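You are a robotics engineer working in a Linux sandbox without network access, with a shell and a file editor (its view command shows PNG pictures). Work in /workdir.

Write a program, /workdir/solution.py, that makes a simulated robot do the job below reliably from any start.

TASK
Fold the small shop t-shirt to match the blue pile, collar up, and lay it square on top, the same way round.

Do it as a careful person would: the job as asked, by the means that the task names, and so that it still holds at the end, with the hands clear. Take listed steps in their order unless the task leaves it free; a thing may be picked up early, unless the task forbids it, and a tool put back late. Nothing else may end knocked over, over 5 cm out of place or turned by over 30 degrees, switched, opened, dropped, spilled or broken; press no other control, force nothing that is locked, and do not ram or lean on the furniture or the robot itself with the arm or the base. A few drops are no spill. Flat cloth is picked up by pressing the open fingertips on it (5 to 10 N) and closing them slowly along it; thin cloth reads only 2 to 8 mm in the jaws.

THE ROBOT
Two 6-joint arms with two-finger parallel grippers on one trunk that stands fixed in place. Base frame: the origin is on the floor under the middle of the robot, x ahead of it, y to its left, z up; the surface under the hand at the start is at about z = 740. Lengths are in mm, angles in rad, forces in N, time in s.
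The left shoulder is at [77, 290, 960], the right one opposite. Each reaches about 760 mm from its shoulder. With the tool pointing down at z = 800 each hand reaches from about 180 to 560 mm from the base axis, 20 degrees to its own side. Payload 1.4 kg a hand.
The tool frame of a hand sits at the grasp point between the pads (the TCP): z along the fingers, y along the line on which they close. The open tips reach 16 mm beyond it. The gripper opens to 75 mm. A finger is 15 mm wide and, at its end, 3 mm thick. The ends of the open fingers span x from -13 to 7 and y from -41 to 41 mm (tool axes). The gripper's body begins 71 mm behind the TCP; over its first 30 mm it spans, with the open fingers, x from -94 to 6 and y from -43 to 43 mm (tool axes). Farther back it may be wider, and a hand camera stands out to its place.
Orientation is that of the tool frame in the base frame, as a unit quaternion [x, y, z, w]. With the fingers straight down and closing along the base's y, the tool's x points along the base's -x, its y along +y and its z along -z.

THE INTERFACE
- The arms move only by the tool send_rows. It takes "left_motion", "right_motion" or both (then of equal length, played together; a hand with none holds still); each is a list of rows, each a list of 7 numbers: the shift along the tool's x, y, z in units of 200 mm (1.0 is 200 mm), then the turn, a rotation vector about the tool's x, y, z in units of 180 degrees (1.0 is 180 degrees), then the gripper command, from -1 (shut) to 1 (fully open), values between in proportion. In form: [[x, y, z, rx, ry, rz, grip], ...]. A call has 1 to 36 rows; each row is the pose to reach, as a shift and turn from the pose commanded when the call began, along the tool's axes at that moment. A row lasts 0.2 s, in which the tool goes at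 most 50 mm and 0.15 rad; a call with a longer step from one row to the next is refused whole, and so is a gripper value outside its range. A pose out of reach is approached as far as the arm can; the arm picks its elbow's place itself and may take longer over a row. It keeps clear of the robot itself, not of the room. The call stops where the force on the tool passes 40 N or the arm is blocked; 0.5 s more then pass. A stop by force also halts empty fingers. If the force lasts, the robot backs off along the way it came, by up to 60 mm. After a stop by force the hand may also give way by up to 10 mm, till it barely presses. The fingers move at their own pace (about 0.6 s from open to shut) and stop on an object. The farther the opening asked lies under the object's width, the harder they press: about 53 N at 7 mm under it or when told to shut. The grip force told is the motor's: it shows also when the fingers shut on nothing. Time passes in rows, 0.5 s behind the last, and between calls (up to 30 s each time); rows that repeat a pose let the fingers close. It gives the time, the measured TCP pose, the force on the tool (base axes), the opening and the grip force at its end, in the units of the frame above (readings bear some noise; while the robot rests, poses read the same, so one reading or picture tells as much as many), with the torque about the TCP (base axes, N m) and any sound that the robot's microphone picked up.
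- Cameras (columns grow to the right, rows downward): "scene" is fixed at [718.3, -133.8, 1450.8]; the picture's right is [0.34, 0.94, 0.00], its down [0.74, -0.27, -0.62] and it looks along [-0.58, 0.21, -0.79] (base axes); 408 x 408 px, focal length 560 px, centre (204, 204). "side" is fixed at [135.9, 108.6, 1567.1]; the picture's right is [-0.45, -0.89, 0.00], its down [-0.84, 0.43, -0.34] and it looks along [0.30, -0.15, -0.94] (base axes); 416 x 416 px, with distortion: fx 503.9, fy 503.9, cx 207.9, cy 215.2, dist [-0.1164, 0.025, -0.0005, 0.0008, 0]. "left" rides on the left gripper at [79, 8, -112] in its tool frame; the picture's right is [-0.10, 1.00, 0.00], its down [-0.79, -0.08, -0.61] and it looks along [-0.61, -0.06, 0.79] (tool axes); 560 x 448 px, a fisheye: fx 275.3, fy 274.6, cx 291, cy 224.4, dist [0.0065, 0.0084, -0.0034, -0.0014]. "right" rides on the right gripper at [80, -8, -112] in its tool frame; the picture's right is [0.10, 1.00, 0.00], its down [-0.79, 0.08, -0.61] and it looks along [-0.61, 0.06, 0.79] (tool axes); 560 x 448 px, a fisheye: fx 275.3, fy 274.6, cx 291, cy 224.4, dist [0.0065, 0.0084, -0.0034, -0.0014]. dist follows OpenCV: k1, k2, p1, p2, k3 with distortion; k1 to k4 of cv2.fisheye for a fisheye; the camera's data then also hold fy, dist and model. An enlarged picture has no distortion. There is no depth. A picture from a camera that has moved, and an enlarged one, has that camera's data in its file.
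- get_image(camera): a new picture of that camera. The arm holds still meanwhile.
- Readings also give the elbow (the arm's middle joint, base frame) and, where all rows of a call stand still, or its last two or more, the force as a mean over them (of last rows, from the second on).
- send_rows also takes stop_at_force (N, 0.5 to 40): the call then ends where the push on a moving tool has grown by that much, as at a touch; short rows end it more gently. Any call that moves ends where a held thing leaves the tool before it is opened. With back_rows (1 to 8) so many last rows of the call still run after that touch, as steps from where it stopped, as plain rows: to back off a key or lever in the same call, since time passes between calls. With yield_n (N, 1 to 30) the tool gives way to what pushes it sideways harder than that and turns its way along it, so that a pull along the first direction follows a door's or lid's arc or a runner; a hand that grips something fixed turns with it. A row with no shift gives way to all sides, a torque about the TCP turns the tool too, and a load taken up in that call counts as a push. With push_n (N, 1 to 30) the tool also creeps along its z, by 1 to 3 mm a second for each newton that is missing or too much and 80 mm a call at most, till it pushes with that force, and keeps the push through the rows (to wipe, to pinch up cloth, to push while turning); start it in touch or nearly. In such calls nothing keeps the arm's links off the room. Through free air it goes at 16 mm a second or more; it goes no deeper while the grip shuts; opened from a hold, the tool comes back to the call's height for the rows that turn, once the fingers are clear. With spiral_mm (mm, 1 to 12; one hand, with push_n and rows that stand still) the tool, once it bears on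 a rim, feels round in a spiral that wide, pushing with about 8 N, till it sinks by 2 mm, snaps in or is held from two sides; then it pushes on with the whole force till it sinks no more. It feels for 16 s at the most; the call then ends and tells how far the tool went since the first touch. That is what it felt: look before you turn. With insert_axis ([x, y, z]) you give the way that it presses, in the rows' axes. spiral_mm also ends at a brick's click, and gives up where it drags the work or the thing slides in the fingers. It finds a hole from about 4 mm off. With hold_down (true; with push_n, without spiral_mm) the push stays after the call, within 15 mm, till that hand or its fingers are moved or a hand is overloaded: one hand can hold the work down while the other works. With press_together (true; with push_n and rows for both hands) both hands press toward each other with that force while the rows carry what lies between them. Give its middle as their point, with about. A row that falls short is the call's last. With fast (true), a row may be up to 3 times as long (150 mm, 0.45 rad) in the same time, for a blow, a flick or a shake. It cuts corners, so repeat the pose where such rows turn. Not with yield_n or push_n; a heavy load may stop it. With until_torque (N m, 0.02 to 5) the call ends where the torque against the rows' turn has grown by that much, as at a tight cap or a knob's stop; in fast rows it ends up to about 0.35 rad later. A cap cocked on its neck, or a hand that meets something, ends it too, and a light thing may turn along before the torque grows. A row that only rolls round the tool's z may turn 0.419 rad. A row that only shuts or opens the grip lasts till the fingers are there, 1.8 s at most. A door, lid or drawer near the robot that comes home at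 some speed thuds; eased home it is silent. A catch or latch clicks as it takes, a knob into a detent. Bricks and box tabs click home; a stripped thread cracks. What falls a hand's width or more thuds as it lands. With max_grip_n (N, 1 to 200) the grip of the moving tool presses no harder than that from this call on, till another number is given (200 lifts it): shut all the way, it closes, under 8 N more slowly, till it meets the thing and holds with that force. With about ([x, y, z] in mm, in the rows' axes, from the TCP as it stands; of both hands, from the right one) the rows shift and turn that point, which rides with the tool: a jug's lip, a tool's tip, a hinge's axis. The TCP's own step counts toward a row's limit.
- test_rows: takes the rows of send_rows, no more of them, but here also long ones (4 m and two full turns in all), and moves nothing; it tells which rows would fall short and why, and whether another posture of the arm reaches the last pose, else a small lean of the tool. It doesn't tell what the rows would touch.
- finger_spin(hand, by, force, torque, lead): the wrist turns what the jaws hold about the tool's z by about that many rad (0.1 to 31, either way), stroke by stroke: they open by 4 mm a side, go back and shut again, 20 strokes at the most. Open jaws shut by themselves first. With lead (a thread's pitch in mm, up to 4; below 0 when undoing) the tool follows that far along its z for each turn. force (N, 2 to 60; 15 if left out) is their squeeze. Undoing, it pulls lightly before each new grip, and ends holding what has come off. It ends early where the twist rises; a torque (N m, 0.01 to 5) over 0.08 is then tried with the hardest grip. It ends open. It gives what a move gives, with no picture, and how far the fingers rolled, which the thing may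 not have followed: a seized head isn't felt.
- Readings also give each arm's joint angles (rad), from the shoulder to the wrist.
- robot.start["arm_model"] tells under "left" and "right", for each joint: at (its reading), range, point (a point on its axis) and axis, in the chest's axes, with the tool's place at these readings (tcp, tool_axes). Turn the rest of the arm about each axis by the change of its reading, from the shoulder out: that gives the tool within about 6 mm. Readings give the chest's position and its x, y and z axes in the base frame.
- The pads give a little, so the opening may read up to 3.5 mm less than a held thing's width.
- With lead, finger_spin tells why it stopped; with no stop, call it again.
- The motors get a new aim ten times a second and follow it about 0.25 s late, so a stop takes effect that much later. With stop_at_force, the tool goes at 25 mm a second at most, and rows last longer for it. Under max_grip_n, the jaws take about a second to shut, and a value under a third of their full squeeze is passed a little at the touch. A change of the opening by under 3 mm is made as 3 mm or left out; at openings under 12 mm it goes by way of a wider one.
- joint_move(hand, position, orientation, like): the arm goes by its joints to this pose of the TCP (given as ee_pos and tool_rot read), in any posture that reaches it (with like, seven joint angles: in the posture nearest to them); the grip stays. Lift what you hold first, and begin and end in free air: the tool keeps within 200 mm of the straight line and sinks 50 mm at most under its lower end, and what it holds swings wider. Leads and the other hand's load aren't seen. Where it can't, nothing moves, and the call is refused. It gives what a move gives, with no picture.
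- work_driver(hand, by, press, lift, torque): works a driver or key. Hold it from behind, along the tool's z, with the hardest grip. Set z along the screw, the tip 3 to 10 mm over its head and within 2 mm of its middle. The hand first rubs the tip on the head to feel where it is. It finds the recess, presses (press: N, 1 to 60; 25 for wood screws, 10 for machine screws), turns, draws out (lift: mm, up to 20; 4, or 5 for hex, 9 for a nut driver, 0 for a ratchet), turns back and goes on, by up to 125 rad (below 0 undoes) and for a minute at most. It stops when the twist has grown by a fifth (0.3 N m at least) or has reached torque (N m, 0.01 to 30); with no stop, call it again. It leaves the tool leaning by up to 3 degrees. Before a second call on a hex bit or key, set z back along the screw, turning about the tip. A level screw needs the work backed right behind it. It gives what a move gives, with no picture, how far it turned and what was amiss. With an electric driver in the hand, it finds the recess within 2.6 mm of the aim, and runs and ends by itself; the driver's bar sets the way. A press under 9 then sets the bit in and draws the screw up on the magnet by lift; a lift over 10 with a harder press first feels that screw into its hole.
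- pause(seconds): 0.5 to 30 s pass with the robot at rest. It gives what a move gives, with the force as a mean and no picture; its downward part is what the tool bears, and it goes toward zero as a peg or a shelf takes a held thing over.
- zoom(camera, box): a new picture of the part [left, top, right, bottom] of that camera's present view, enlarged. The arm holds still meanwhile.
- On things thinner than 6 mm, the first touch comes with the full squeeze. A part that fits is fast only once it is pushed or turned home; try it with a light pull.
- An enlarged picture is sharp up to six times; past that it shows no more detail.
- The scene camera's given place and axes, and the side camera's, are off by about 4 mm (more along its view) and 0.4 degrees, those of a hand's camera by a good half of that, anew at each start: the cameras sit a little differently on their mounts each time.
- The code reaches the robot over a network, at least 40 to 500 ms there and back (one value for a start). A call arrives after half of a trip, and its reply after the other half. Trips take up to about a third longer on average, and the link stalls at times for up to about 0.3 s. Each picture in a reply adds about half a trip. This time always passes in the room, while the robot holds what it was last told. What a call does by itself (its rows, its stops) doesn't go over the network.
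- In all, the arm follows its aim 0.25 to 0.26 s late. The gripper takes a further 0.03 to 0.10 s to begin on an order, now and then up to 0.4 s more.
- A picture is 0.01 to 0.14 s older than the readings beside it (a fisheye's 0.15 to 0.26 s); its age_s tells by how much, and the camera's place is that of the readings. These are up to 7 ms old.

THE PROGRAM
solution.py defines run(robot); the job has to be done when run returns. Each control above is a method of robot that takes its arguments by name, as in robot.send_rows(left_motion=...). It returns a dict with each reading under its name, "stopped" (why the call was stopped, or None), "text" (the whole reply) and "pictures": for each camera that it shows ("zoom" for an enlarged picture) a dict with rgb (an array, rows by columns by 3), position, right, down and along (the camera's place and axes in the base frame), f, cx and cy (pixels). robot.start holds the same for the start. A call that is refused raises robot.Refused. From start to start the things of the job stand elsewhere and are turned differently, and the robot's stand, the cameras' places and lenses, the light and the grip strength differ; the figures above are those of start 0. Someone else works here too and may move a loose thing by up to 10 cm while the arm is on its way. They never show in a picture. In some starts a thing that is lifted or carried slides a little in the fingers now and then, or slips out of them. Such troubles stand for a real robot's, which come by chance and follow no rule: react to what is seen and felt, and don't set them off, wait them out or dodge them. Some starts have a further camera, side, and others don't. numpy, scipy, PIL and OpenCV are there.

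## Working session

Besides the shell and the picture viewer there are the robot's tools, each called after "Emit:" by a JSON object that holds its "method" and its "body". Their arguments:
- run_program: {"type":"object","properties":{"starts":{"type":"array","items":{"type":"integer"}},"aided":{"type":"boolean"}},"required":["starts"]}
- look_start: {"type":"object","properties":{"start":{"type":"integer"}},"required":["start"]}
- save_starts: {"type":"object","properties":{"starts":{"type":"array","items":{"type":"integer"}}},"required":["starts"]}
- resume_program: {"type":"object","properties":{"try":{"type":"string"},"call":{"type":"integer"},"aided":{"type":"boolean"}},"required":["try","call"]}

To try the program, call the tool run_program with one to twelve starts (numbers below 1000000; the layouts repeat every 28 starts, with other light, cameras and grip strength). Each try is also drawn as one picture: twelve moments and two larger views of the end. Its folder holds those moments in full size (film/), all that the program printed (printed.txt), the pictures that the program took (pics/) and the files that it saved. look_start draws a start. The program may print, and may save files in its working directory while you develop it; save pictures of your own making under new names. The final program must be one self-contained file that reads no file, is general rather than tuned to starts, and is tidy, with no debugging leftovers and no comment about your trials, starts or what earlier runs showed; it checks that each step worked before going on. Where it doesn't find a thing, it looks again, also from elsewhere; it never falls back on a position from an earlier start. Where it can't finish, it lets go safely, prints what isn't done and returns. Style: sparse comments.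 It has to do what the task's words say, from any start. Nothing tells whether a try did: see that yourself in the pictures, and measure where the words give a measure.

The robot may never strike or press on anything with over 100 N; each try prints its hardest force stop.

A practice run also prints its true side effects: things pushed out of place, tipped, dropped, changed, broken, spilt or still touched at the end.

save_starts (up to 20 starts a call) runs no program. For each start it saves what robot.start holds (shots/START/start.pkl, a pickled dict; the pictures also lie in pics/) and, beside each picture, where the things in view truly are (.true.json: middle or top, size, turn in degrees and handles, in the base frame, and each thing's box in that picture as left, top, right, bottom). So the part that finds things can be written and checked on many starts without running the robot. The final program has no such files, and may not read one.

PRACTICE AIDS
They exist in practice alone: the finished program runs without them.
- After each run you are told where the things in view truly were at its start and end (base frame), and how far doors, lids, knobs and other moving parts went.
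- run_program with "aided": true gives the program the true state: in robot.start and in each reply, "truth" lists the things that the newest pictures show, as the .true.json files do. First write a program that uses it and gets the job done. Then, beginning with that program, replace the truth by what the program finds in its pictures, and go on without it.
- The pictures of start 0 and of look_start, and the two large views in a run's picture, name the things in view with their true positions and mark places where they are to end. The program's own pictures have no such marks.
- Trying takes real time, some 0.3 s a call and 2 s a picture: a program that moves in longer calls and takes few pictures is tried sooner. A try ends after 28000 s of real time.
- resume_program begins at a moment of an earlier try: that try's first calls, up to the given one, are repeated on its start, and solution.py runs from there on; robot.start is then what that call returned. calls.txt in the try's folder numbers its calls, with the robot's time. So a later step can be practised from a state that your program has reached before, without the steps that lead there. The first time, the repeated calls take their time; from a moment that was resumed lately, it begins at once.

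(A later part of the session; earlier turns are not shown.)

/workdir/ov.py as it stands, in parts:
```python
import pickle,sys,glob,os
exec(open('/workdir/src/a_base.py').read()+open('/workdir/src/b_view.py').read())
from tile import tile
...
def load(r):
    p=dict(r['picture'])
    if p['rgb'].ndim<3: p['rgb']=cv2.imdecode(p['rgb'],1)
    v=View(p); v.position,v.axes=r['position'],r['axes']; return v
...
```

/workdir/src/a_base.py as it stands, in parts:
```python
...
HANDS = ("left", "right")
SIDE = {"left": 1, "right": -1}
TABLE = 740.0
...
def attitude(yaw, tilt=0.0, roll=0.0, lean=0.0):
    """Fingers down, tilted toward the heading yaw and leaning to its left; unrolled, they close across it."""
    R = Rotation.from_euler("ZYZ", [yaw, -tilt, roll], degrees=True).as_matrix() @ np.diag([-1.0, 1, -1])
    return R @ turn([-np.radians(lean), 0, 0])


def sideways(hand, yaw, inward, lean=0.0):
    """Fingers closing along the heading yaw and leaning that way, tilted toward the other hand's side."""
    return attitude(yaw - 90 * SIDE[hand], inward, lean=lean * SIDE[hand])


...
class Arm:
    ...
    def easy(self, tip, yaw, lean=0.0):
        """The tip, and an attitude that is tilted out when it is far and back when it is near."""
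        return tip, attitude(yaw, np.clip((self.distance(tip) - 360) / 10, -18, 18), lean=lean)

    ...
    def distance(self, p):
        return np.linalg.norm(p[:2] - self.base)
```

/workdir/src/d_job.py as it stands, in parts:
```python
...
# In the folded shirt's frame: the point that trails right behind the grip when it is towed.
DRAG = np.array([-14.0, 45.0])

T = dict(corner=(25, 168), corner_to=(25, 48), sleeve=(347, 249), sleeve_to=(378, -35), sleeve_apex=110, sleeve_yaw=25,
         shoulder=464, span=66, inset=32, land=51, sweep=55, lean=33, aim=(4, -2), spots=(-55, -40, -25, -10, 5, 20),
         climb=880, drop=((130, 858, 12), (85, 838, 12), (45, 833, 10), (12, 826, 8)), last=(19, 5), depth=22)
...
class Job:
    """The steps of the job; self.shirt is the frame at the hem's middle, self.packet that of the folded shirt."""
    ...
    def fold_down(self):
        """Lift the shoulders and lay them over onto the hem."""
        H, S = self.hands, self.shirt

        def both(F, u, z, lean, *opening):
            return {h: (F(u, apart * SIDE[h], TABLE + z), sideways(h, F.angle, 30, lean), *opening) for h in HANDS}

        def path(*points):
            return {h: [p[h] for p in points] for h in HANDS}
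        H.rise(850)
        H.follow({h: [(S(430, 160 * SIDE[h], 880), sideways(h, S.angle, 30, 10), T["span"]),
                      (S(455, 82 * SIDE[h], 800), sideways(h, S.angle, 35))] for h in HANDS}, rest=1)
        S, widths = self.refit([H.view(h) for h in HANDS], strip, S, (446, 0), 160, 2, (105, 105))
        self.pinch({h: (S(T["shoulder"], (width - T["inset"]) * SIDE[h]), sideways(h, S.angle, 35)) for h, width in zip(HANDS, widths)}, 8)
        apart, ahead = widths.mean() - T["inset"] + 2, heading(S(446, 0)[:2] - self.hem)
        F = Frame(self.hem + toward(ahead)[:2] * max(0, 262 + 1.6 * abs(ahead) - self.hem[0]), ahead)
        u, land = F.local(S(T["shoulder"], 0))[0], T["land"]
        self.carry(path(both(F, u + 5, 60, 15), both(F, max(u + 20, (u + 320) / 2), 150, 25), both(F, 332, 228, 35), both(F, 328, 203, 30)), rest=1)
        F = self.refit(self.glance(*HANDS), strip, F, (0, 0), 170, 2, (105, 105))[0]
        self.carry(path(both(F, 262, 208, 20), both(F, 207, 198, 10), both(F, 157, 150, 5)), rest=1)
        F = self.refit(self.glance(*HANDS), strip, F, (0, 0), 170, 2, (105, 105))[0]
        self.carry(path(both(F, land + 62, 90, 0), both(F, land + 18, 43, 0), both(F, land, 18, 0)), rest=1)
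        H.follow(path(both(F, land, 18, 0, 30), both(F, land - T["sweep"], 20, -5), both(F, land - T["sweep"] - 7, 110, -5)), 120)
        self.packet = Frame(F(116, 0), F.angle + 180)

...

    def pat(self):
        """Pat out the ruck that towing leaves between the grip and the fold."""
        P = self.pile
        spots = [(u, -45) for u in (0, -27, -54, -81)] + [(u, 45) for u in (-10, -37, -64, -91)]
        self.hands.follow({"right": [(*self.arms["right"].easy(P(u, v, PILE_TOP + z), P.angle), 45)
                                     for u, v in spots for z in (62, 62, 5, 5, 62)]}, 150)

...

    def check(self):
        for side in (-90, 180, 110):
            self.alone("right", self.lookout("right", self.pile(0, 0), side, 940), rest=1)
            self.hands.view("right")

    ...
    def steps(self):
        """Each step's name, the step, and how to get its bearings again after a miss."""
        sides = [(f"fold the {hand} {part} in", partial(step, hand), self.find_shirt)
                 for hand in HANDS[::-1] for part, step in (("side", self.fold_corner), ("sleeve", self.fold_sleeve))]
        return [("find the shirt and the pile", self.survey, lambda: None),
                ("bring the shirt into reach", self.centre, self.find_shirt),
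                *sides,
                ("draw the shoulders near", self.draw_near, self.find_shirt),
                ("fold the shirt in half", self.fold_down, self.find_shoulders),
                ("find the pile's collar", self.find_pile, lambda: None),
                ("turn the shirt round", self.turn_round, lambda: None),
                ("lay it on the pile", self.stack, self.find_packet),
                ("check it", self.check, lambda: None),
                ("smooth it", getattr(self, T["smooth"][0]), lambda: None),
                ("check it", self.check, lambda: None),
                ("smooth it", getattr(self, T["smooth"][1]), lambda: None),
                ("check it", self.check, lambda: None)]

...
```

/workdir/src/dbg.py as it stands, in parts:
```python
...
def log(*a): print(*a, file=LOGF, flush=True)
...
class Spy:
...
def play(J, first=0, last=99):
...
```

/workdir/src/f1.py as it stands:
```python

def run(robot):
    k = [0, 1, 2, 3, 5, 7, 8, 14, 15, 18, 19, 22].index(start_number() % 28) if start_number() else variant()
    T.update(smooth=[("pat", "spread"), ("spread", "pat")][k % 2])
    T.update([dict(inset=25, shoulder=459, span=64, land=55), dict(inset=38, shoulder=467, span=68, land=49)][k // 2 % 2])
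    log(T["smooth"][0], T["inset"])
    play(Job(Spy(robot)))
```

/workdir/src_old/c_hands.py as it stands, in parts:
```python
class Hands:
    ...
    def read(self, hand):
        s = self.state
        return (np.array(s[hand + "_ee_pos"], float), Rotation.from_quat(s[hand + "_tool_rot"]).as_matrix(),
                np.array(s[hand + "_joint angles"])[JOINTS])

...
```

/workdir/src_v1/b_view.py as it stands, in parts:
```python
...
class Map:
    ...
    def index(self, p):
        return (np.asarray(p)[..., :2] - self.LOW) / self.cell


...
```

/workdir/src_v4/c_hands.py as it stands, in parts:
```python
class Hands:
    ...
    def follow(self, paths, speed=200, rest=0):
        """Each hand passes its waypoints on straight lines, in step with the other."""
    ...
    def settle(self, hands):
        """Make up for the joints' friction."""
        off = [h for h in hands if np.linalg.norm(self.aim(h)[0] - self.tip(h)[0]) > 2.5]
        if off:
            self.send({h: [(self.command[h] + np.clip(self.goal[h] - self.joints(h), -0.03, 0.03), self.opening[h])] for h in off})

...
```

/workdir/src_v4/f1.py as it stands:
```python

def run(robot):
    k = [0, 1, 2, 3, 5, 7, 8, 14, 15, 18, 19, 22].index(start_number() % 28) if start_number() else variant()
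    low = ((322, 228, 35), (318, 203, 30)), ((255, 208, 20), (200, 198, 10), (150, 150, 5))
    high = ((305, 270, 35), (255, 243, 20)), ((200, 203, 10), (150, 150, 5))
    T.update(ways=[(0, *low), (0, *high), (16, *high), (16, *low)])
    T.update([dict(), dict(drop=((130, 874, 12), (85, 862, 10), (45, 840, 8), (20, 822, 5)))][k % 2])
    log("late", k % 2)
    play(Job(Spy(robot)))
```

```bash
cd /workdir && cat runs/043_start505/log.txt | cut -c1-200; python3 - <<'E'
import pickle
R=pickle.load(open('runs/043_start505/rec.pkl','rb'))
import pprint; pprint.pprint(R[-1]['truth'])
E
```

```text
spread 25
== 0 find the shirt and the pile
  search (248,-20)@0.0 0.84
  search (412,-444)@24.0 0.83
-- 0 call 16 t=16/20 pics 12 shirt (240,-9)@-3.1 packet None pile (412,-444)@24.0
== 1 bring the shirt into reach
-- 1 call 16 t=16/20 pics 12 shirt (240,-9)@-3.1 packet None pile (412,-444)@24.0
== 2 fold the right side in
  agree 0.90
  refit pic13 [  25 -168] [ 256. -178.] -> [-2.  2.] 0.1 []
  press  #23 t=26/33 r tip=[ 250. -177.  743.] err=[ -1.   1. -17.] cmd=[ -2.   3. -10.] rerr=[-0.  0.  0.] F=[-0. -2.  9.] w=35.9
  close  #24 t=30/56 r tip=[ 249. -171.  743.] err=[ -2.   7. -17.] cmd=[ -1.  -3. -10.] rerr=[ 2.  1. -0.] F=[ 0. -1.  8.] w=3.1
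  carry #25 t=32/73 r tip=[261. -68. 751.] err=[ -2. -10.   5.] cmd=[ 2. 10. -5.] rerr=[-1.  0.  1.] F=[-2. -3.  3.] w=3.1
-- 2 call 26 t=34/83 pics 13 shirt (240,-9)@-3.1 packet None pile (412,-444)@24.0
== 3 fold the right sleeve in
  agree 0.91
  refit pic14 [ 347 -249] [ 573. -276.] -> [ 3. -2.] -1.4 []
  press  #34 t=43/99 r tip=[ 575. -277.  738.] err=[  2.   1. -22.] cmd=[ -5.  -5. -23.] rerr=[ 0. -0.  0.] F=[-1.  0.  5.] w=37.2
  close  #35 t=51/144 r tip=[ 577. -274.  738.] err=[  5.   4. -22.] cmd=[ -7.  -8. -23.] rerr=[ 1. -1.  1.] F=[1. 0. 8.] w=2.5
  carry #36 t=56/179 r tip=[621.   1. 762.] err=[ 1. -5. 16.] cmd=[ -1.   5. -16.] rerr=[ 1.  0. -1.] F=[ 0. -1.  2.] w=2.3
  search (236,-10)@-3.1 0.89
-- 3 call 43 t=62/198 pics 18 shirt (236,-15)@-2.2 packet None pile (412,-444)@24.0
   truth 769.0 [ 28. -25.   8. 177. 396. 272. 388.  49. 484.  -6.]
== 4 fold the left side in
  agree 0.93
  refit pic19 [ 25 168] [268. 152.] -> [ 1. -4.] 0.8 []
  press  #50 t=72/213 l tip=[269. 148. 746.] err=[  3.  -2. -14.] cmd=[ -5.  -2. -11.] rerr=[-0. -1.  0.] F=[1. 2. 7.] w=35.5
  close  #51 t=76/236 l tip=[267. 140. 746.] err=[  2. -10. -14.] cmd=[ -3.   5. -11.] rerr=[-2. -0.  1.] F=[-0.  0.  7.] w=2.5
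  carry #52 t=78/253 l tip=[264.  40. 752.] err=[0. 8. 6.] cmd=[-0. -8. -6.] rerr=[ 1. -0. -0.] F=[-2.  4.  3.] w=2.5
-- 4 call 53 t=80/270 pics 19 shirt (236,-15)@-2.2 packet None pile (412,-444)@24.0
   truth 769.0 [ 28. -25.   8. 177. 396. 272. 388.  49. 484.  -6.]
== 5 fold the left sleeve in
  agree 0.93
  refit pic20 [347 249] [593. 220.] -> [-3. -1.] 0.1 []
  press  #62 t=90/287 l tip=[593. 218. 742.] err=[  7.  -1. -18.] cmd=[ -6.   4. -25.] rerr=[-0. -2.  0.] F=[-1.  0.  7.] w=36.5
  close  #63 t=93/310 l tip=[598. 217. 741.] err=[ 12.  -2. -19.] cmd=[-11.   5. -24.] rerr=[-0. -3.  0.] F=[-1. -1.  6.] w=2.1
  carry #64 t=99/353 l tip=[611. -56. 754.] err=[-1.  8.  8.] cmd=[ 1. -8. -8.] rerr=[0. 1. 2.] F=[-5.  4.  2.] w=2.1
  strain 6.8 [615. -89. 754.] q [36. 77. 40. 15. 94.  4.]
  strain 8.4 [615. -89. 835.] q [36. 68. 40. 22. 94.  4.]
  search (229,-8)@-2.2 0.88
-- 5 call 71 t=105/373 pics 24 shirt (232,-12)@-2.2 packet None pile (412,-444)@24.0
   truth 775.0 [ 24. -20.  37.   9. 391. -48. 386.  40. 484.   0.]
== 6 draw the shoulders near
  press  #81 t=118/416 r tip=[466. -20. 739.] err=[  6.   0. -21.] cmd=[ -6.  -0. -23.] rerr=[ 0. -1.  0.] F=[ 1. -1.  5.] w=48.9
  slide [(array([290., -14.]), array([-16.,  -7.]))]
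  agree 0.96
  refit pic28 (420, 0) [482. -21.] -> [-13.   7.] 3.7 [105.  99.]
-- 6 call 92 t=130/495 pics 28 shirt (49,-24)@1.5 packet None pile (412,-444)@24.0
== 7 fold the shirt in half
  agree 0.92
  refit pic30 (446, 0) [495. -13.] -> [0. 1.] 0.6 [100.  95.]
  press  #101 t=140/540 l tip=[506.  61. 746.] err=[  4.  -4. -14.] cmd=[ -7.  -2. -23.] rerr=[-1. -1.  0.] F=[-2.  2.  7.] w=65.1
  press  #101 t=140/540 r tip=[511. -80. 744.] err=[  4.   4. -16.] cmd=[ -1.   5. -21.] rerr=[ 1. -0. -1.] F=[-6. -4.  8.] w=64.0
  close  #102 t=147/623 l tip=[502.  55. 745.] err=[ -0. -10. -15.] cmd=[ -3.   3. -22.] rerr=[-2.  0. -0.] F=[-2.  1.  7.] w=3.6
  close  #102 t=147/623 r tip=[508. -73. 745.] err=[  1.  10. -15.] cmd=[  2.  -1. -21.] rerr=[ 2.  1. -0.] F=[-7. -3.  7.] w=2.5
  carry #103 t=151/658 l tip=[587.  62. 946.] err=[-3. -1.  3.] cmd=[ 3.  1. -3.] rerr=[ 0. -0.  1.] F=[-6.  1. -2.] w=3.4
  carry #103 t=151/658 r tip=[588. -88. 945.] err=[-2. -2.  2.] cmd=[ 2.  2. -2.] rerr=[ 0. -0. -1.] F=[-6. -3. -0.] w=2.3
  agree 0.94
  refit pic34 (0, 0) [262. -12.] -> [13. -6.] -0.1 [106. 109.]
  carry #108 t=154/685 l tip=[434.  63. 882.] err=[ 2.  6. -8.] cmd=[-2. -6.  8.] rerr=[2. 1. 1.] F=[ 5. -2. -0.] w=3.4
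  carry #108 t=154/685 r tip=[433. -97. 883.] err=[ 1. -5. -7.] cmd=[-1.  5.  7.] rerr=[-1.  1. -1.] F=[ 5.  1. -0.] w=2.3
  agree 0.93
  refit pic38 (0, 0) [275. -17.] -> [ 2. -3.] 0.4 [104. 105.]
  carry #113 t=157/718 l tip=[334.  55. 759.] err=[1. 1. 1.] cmd=[-1. -1. -1.] rerr=[-0.  0. -0.] F=[2. 0. 1.] w=3.4
  carry #113 t=157/718 r tip=[340. -95. 763.] err=[ 7. -0.  5.] cmd=[-7.  0. -5.] rerr=[ 0. -1. -0.] F=[ 2. -1.  1.] w=2.3
-- 7 call 114 t=160/745 pics 38 shirt (49,-24)@1.5 packet (394,-20)@180.2 pile (412,-444)@24.0
== 8 find the pile's collar
  search (408,-456)@26.0 0.78
-- 8 call 121 t=178/762 pics 41 shirt (49,-24)@1.5 packet (394,-20)@180.2 pile (410,-458)@16.3
== 9 turn the shirt round
  search (390,-18)@180.2 0.92
  packet pic45 (390,-17)@180.4 [229.2 212.7]
   true (394,-19)@-178.5 size 227x200 neck [108.   6.] hem [110.  33.  98. -26.] z 754 top 786
  press  #133 t=193/831 l tip=[349.  51. 750.] err=[  5.  -5. -18.] cmd=[ -3.   4. -12.] rerr=[-1. -1.  0.] F=[-1. -0.  6.] w=0.0
  press  #133 t=193/831 r tip=[434. -93. 745.] err=[ -2.  -2. -23.] cmd=[  4.   2. -18.] rerr=[ 0.  1. -0.] F=[-5. -1.  6.] w=0.0
  slide [(array([449.,  51.]), array([2., 3.])), (array([ 351., -106.]), array([ 2., -2.]))]
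  search (402,-24)@128.3 0.91
  packet pic49 (404,-22)@126.4 [222.6 216.3]
   true (408,-26)@126.4 size 220x199 neck [105.   2.] hem [103.  33.  95. -30.] z 752 top 782
  press  #153 t=222/1007 l tip=[366.  41. 745.] err=[  5.  -3. -23.] cmd=[ -3.   3. -16.] rerr=[-2. -1.  0.] F=[-2.  1.  7.] w=0.0
  press  #153 t=222/1007 r tip=[452. -87. 741.] err=[  6.   2. -27.] cmd=[ -5.  -3. -22.] rerr=[ 1. -1. -0.] F=[-2. -0.  7.] w=0.0
  slide [(array([446.,  44.]), array([1., 4.])), (array([354., -99.]), array([ 1., -3.]))]
  search (402,-24)@65.2 0.92
  packet pic53 (402,-24)@66.5 [232.7 201.1]
   true (405,-25)@66.9 size 220x195 neck [112.  -0.] hem [107.  30. 103. -29.] z 752 top 783
  press  #172 t=249/1167 l tip=[362.  45. 749.] err=[  3.  -2. -19.] cmd=[ -4.   3. -14.] rerr=[-1. -0.  0.] F=[-1.  1.  6.] w=0.0
  press  #172 t=249/1167 r tip=[448. -94. 745.] err=[  2.   2. -23.] cmd=[ -5.  -3. -21.] rerr=[ 1. -0. -0.] F=[-3. -1.  6.] w=0.0
  slide [(array([446.,  49.]), array([2., 4.])), (array([ 354., -104.]), array([ 0., -4.]))]
  search (402,-24)@8.0 0.90
  packet pic57 (401,-26)@9.2 [230.3 209.6]
   true (405,-25)@10.9 size 225x200 neck [112.  -4.] hem [111.  33.  97. -32.] z 752 top 779
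-- 9 call 184 t=265/1295 pics 57 shirt (49,-24)@1.5 packet (401,-26)@9.2 pile (410,-458)@16.3
== 10 lay it on the pile
  agree 0.96
  refit pic58 (-30, -100) [ 388. -129.] -> [0. 0.] -0.1 [227. 209.]
  before true (405,-25)@10.9 size 225x200 neck [112.  -4.] hem [111.  33.  97. -32.] z 752 top 779 [401.0, -27.0, 752.0]
  settle #192 t=272/1310 r tip=[ 379. -123.  765.] err=[ 4.  1. -1.] cmd=[-4.  0. -6.] rerr=[ 0. -1.  0.] F=[ 0. -0.  1.] w=48.3
  press  #195 t=275/1317 r tip=[ 380. -122.  753.] err=[  4.   2. -13.] cmd=[ -5.  -1. -12.] rerr=[ 1. -1. -0.] F=[-1. -1.  5.] w=48.1
  skim 3.0 -0.4 give 10.0 [ 1. -2.  5.]
  skim 5.0 0.3 give 8.0 [ 3. -4.  5.]
  skim 6.0 0.3 give 6.0 [ 3. -7.  6.]
  skim 22.0 1.1 give 4.0 [ 1. -0.  2.]
  close  #200 t=282/1344 r tip=[376. -97. 752.] err=[  1.  27. -14.] cmd=[ -6.   1. -10.] rerr=[ 1. -1. -1.] F=[-1. -2.  4.] w=7.3
  after true (406,-26)@10.7 size 220x199 neck [110.  -3.] hem [110.  34.  96. -31.] z 752 top 785 [401.0, -26.0, 752.0]
  grip [-36. -67.] size [227.5 209.5] far side 104.72080789688104 104.23835486932539
  carry #204 t=286/1383 r tip=[ 373. -277.  854.] err=[ -4.   6. -11.] cmd=[ 4. -6. 11.] rerr=[ 1.  2. -0.] F=[ 0.  1. -3.] w=7.3
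  creep [-1.  2.  0.] 
  creep [-1. -1. -0.] 
  creep [-2. -1. 16.] 
  creep [-3.  0.  1.] 
  creep [1. 1. 0.] 
  creep [0. 2. 0.] 
  creep [ 9. -4.  7.] 
  settle #213 t=296/1509 r tip=[ 403. -534.  800.] err=[ 4. -2.  0.] cmd=[ -8.  -5. -12.] rerr=[-1. -1.  0.] F=[2. 0. 3.] w=6.9
-- 10 call 216 t=300/1541 pics 66 shirt (49,-24)@1.5 packet (402,-25)@9.1 pile (410,-458)@16.3
== 11 check it
-- 11 call 222 t=310/1552 pics 69 shirt (49,-24)@1.5 packet (402,-25)@9.1 pile (410,-458)@16.3
   FINAL pile (425,-453)@20.0 off [-20.   7.] turn 6 u -130..92 v -104..121 true (404,-454)@26.1 size 206x203 neck [110.  -8.] hem [119.  37.  86. -20.] z 795 top 826
== 12 smooth it
  press  #229 t=319/1595 r tip=[ 388. -489.  788.] err=[  6.  -3. -27.] cmd=[ -6.  -1. -15.] rerr=[-1. -1.  0.] F=[1. 0. 5.] w=38.0
  press  #238 t=329/1679 r tip=[ 357. -453.  790.] err=[  6.  -4. -25.] cmd=[ -4.   4. -13.] rerr=[-1. -2. -0.] F=[-1. -0.  5.] w=37.6
  press  #245 t=337/1740 r tip=[ 333. -411.  793.] err=[  1.  -2. -22.] cmd=[ -0.   6. -10.] rerr=[-0. -0. -0.] F=[-0. -1.  5.] w=38.4
-- 12 call 247 t=340/1775 pics 69 shirt (49,-24)@1.5 packet (402,-25)@9.1 pile (410,-458)@16.3
== 13 check it
-- 13 call 253 t=353/1787 pics 72 shirt (49,-24)@1.5 packet (402,-25)@9.1 pile (410,-458)@16.3
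   FINAL pile (425,-453)@20.0 off [-18.   7.] turn 6 u -127..95 v -103..120 true (405,-453)@25.5 size 206x203 neck [109.  -9.] hem [119.  38.  85. -20.] z 795 top 822
== 14 smooth it
-- 14 call 256 t=371/1867 pics 72 shirt (49,-24)@1.5 packet (402,-25)@9.1 pile (410,-458)@16.3
== 15 check it
-- 15 call 262 t=382/1877 pics 75 shirt (49,-24)@1.5 packet (402,-25)@9.1 pile (410,-458)@16.3
   FINAL pile (425,-453)@20.0 off [-19.   7.] turn 6 u -129..95 v -103..120 true (405,-453)@25.6 size 206x203 neck [109.  -9.] hem [119.  38.  86. -20.] z 794 top 821
{'pile0': {'centre': [463.0, 770.0, 751.0],
           'foot_top_z': [740.0, 762.0],
           'name': 'red pack',
           'size': [55.0, 36.0, 22.0],
           'tilt': 0,
           'yaw': 0.0},
 'pile1': {'centre': [425.0, -453.0, 771.0],
           'foot_top_z': [761.0, 781.0],
           'name': 'folded blue t-shirt',
           'size': [215.0, 244.0, 21.0],
           'tilt': 0,
           'yaw': -70.0},
 'shirt': {'centre': [405.0, -452.0, 794.0],
           'corners': [[271.0, -406.0, 788.0],
                       [353.0, -589.0, 789.0],
                       [523.0, -509.0, 794.0],
                       [473.0, -308.0, 779.0]],
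           'lies_open': 0.27,
           'name': 'small shop t-shirt',
           'neck': [507.0, -414.0, 790.0],
           'own_corners': [[496.0, -367.0, 792.0],
                           [491.0, -434.0, 788.0],
                           [425.0, -424.0, 790.0],
                           [383.0, -367.0, 791.0]],
           'top_z': 821.0}}
```

```bash
cd /workdir && cp -r src src_v5 && python3 - <<'E'
import re
p='src/a_base.py'; s=open(p).read()
s=s.replace('''        """The tip, and an attitude that is tilted out when it is far and back when it is near."""
        return tip, attitude(yaw, np.clip((self.distance(tip) - 360) / 10, -18, 18), lean=lean)''',
'''        """The tip, and an attitude that is tilted only when it is very near or far."""
        return tip, attitude(yaw, np.interp(self.distance(tip), (170, 260, 480, 600), (-18, 2, 2, 18)), lean=lean)''')
open(p,'w').write(s)
p='src/d_job.py'; s=open(p).read()
s=s.replace("DRAG = np.array([-14.0, 45.0])","DRAG = np.array([-9.0, 32.0])")
s=s.replace("shoulder=464, span=66, inset=32, land=51, sweep=55, lean=33, aim=(4, -2)","shoulder=459, span=64, inset=24, land=55, lean=33, aim=(8, -8)")
s=s.replace('''        def both(F, u, z, lean, *opening):
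            return {h: (F(u, apart * SIDE[h], TABLE + z), sideways(h, F.angle, 30, lean), *opening) for h in HANDS}
''','''        def both(F, u, z, lean, *opening, out=0):
            return {h: (F(u, (apart + out) * SIDE[h], TABLE + z), sideways(h, F.angle, 30, lean), *opening) for h in HANDS}
''')
s=s.replace('''        H.follow(path(both(F, land, 18, 0, 30), both(F, land - T["sweep"], 20, -5), both(F, land - T["sweep"] - 7, 110, -5)), 120)
''','''        H.follow(path(both(F, land, 18, 0, 30), both(F, land, 75, 0, out=28), both(F, 115, 75, 10, 0, out=5), both(F, 115, 46, 10, out=5)), 120)
        H.settle(HANDS)
        H.follow(path(both(F, 20, 46, 10, out=5), both(F, -15, 49, 0, out=15), both(F, -15, 110, -10, out=50)), 120)
''')
a=s.index("    def pat(self):"); b=s.index("    def check(self):")
s=s[:a]+s[b:]
s=s.replace('''                ("check it", self.check, lambda: None),
                ("smooth it", getattr(self, T["smooth"][0]), lambda: None),
                ("check it", self.check, lambda: None),
                ("smooth it", getattr(self, T["smooth"][1]), lambda: None),
''','')
open(p,'w').write(s)
open('src/f1.py','w').write('''
def run(robot):
    log("base")
    play(Job(Spy(robot)))
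''')
E
python3 build.py f1; time sh dryall.sh; grep -h TOW /tmp/dry*.txt | cut -c1-150; cat /tmp/ls
```

```text
22 7   >> 64 ['BEAM left', 'BEAM left']
  TOW (400,69)@360.0 [  0.4 -55. ] [-0.  3.  6.  9. 11. 13. 16. 18. 19. 21. 23.]
  TOW (400,-20)@0.0 [  0.1 -25. ] [ 0.  2.  5.  7.  9. 11. 13. 15. 16. 18. 20.]
  TOW (430,18)@360.0 [  0. -25.] [ 0.  1.  3.  4.  5.  6.  7.  8.  9. 10. 11.]
  TOW (430,-9)@348.0 [  0. -10.] [-12. -11. -11. -11. -10. -10. -10. -10. -10. -11. -11.]
  TOW (430,-22)@354.0 [  0. -10.] [-6. -5. -4. -3. -2. -2. -1. -0.  1.  1.  2.]
  TOW (400,-38)@6.0 [  0.2 -40. ] [ 6.  9. 12. 14. 17. 19. 21. 23. 25. 27. 29.]
  TOW (460,29)@12.0 [0.4 5. ] [ 12.   7.   3.  -1.  -5.  -8. -12. -15. -18. -21. -24.]
  TOW (430,63)@360.0 [0.2 5. ] [ 0. -1. -2. -3. -4. -5. -5. -6. -7. -7. -8.]
  TOW (400,-42)@0.0 [  0. -25.] [ 0.  1.  2.  3.  4.  5.  6.  7.  8. 10. 11.]
  TOW (400,-18)@354.0 [  0.2 -40. ] [-6. -3. -1.  2.  4.  6.  7.  9. 10. 12. 13.]
  TOW (460,-5)@18.0 [ 0.7 20. ] [ 18.  14.  10.   6.   2.  -1.  -4.  -8. -11. -14. -18.]
  TOW (400,98)@360.0 [  0.4 -55. ] [ 0.  4.  7. 10. 13. 15. 18. 20. 22. 24. 26.]
  TOW (400,101)@354.0 [  0.1 -25. ] [-6. -5. -4. -3. -2. -1.  1.  2.  3.  5.  6.]
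  TOW (430,-25)@360.0 [  0.1 -10. ] [  0.  -3.  -5.  -7.  -9. -11. -13. -15. -16. -18. -19.]
  TOW (400,-60)@360.0 [  0.2 -40. ] [-0.  2.  4.  5.  7.  8. 10. 11. 13. 14. 16.]
  TOW (400,52)@360.0 [  0. -25.] [0. 1. 3. 4. 5. 6. 7. 7. 8. 9. 9.]
  TOW (430,-60)@18.0 [  0.2 -10. ] [ 18.  13.   9.   6.   2.  -1.  -4.  -7. -11. -14. -17.]
  TOW (460,32)@0.0 [ 0.6 20. ] [  0.  -2.  -5.  -7.  -9. -12. -14. -16. -19. -21. -24.]
  TOW (400,70)@360.0 [  0. -25.] [0. 1. 2. 3. 4. 5. 6. 7. 8. 8. 9.]
  TOW (430,-36)@348.0 [  0. -10.] [-12. -11.  -9.  -8.  -7.  -6.  -5.  -5.  -4.  -4.  -3.]
  TOW (460,30)@18.0 [  0.1 -10. ] [18. 18. 18. 18. 17. 16. 15. 14. 12. 10.  8.]
  TOW (430,-60)@366.0 [  0. -10.] [6. 5. 5. 4. 4. 3. 3. 3. 2. 2. 2.]
0 1 2 3 5 6 7 8 10 11 12 14 15 16 17 18 19 21 22 23 24 26
real	1m2.723s
user	2m1.320s
sys	0m1.252s
```

```bash
cd /workdir && python3 st.py 043 end; grep -B3 -A3 BEAM /tmp/dry22.txt | cut -c1-160
```

```text
  carry #61 t=113/2 r tip=[ 473. -113.  890.] err=[ 0.  0. -0.] cmd=[-0. -0.  0.] rerr=[ 0. -0. -0.] F=[0 0 0] w=6.5
  carry #62 t=116/2 l tip=[312.  -3. 758.] err=[ 0.  0. -0.] cmd=[-0. -0.  0.] rerr=[ 0.  0. -0.] F=[0 0 0] w=6.5
  carry #62 t=116/2 r tip=[ 380. -155.  758.] err=[ 0.  0. -0.] cmd=[-0. -0.  0.] rerr=[ 0. -0. -0.] F=[0 0 0] w=6.5
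  >> 64 ['BEAM left', 'BEAM left']
-- 7 call 64 t=121/2 pics 0 shirt (82,-197)@24.1 packet (402,-54)@204.1 pile (314,-455)@-19.0
== 8 find the pile's collar
-- 8 call 67 t=136/3 pics 0 shirt (82,-197)@24.1 packet (402,-54)@204.1 pile (314,-455)@-19.0
```

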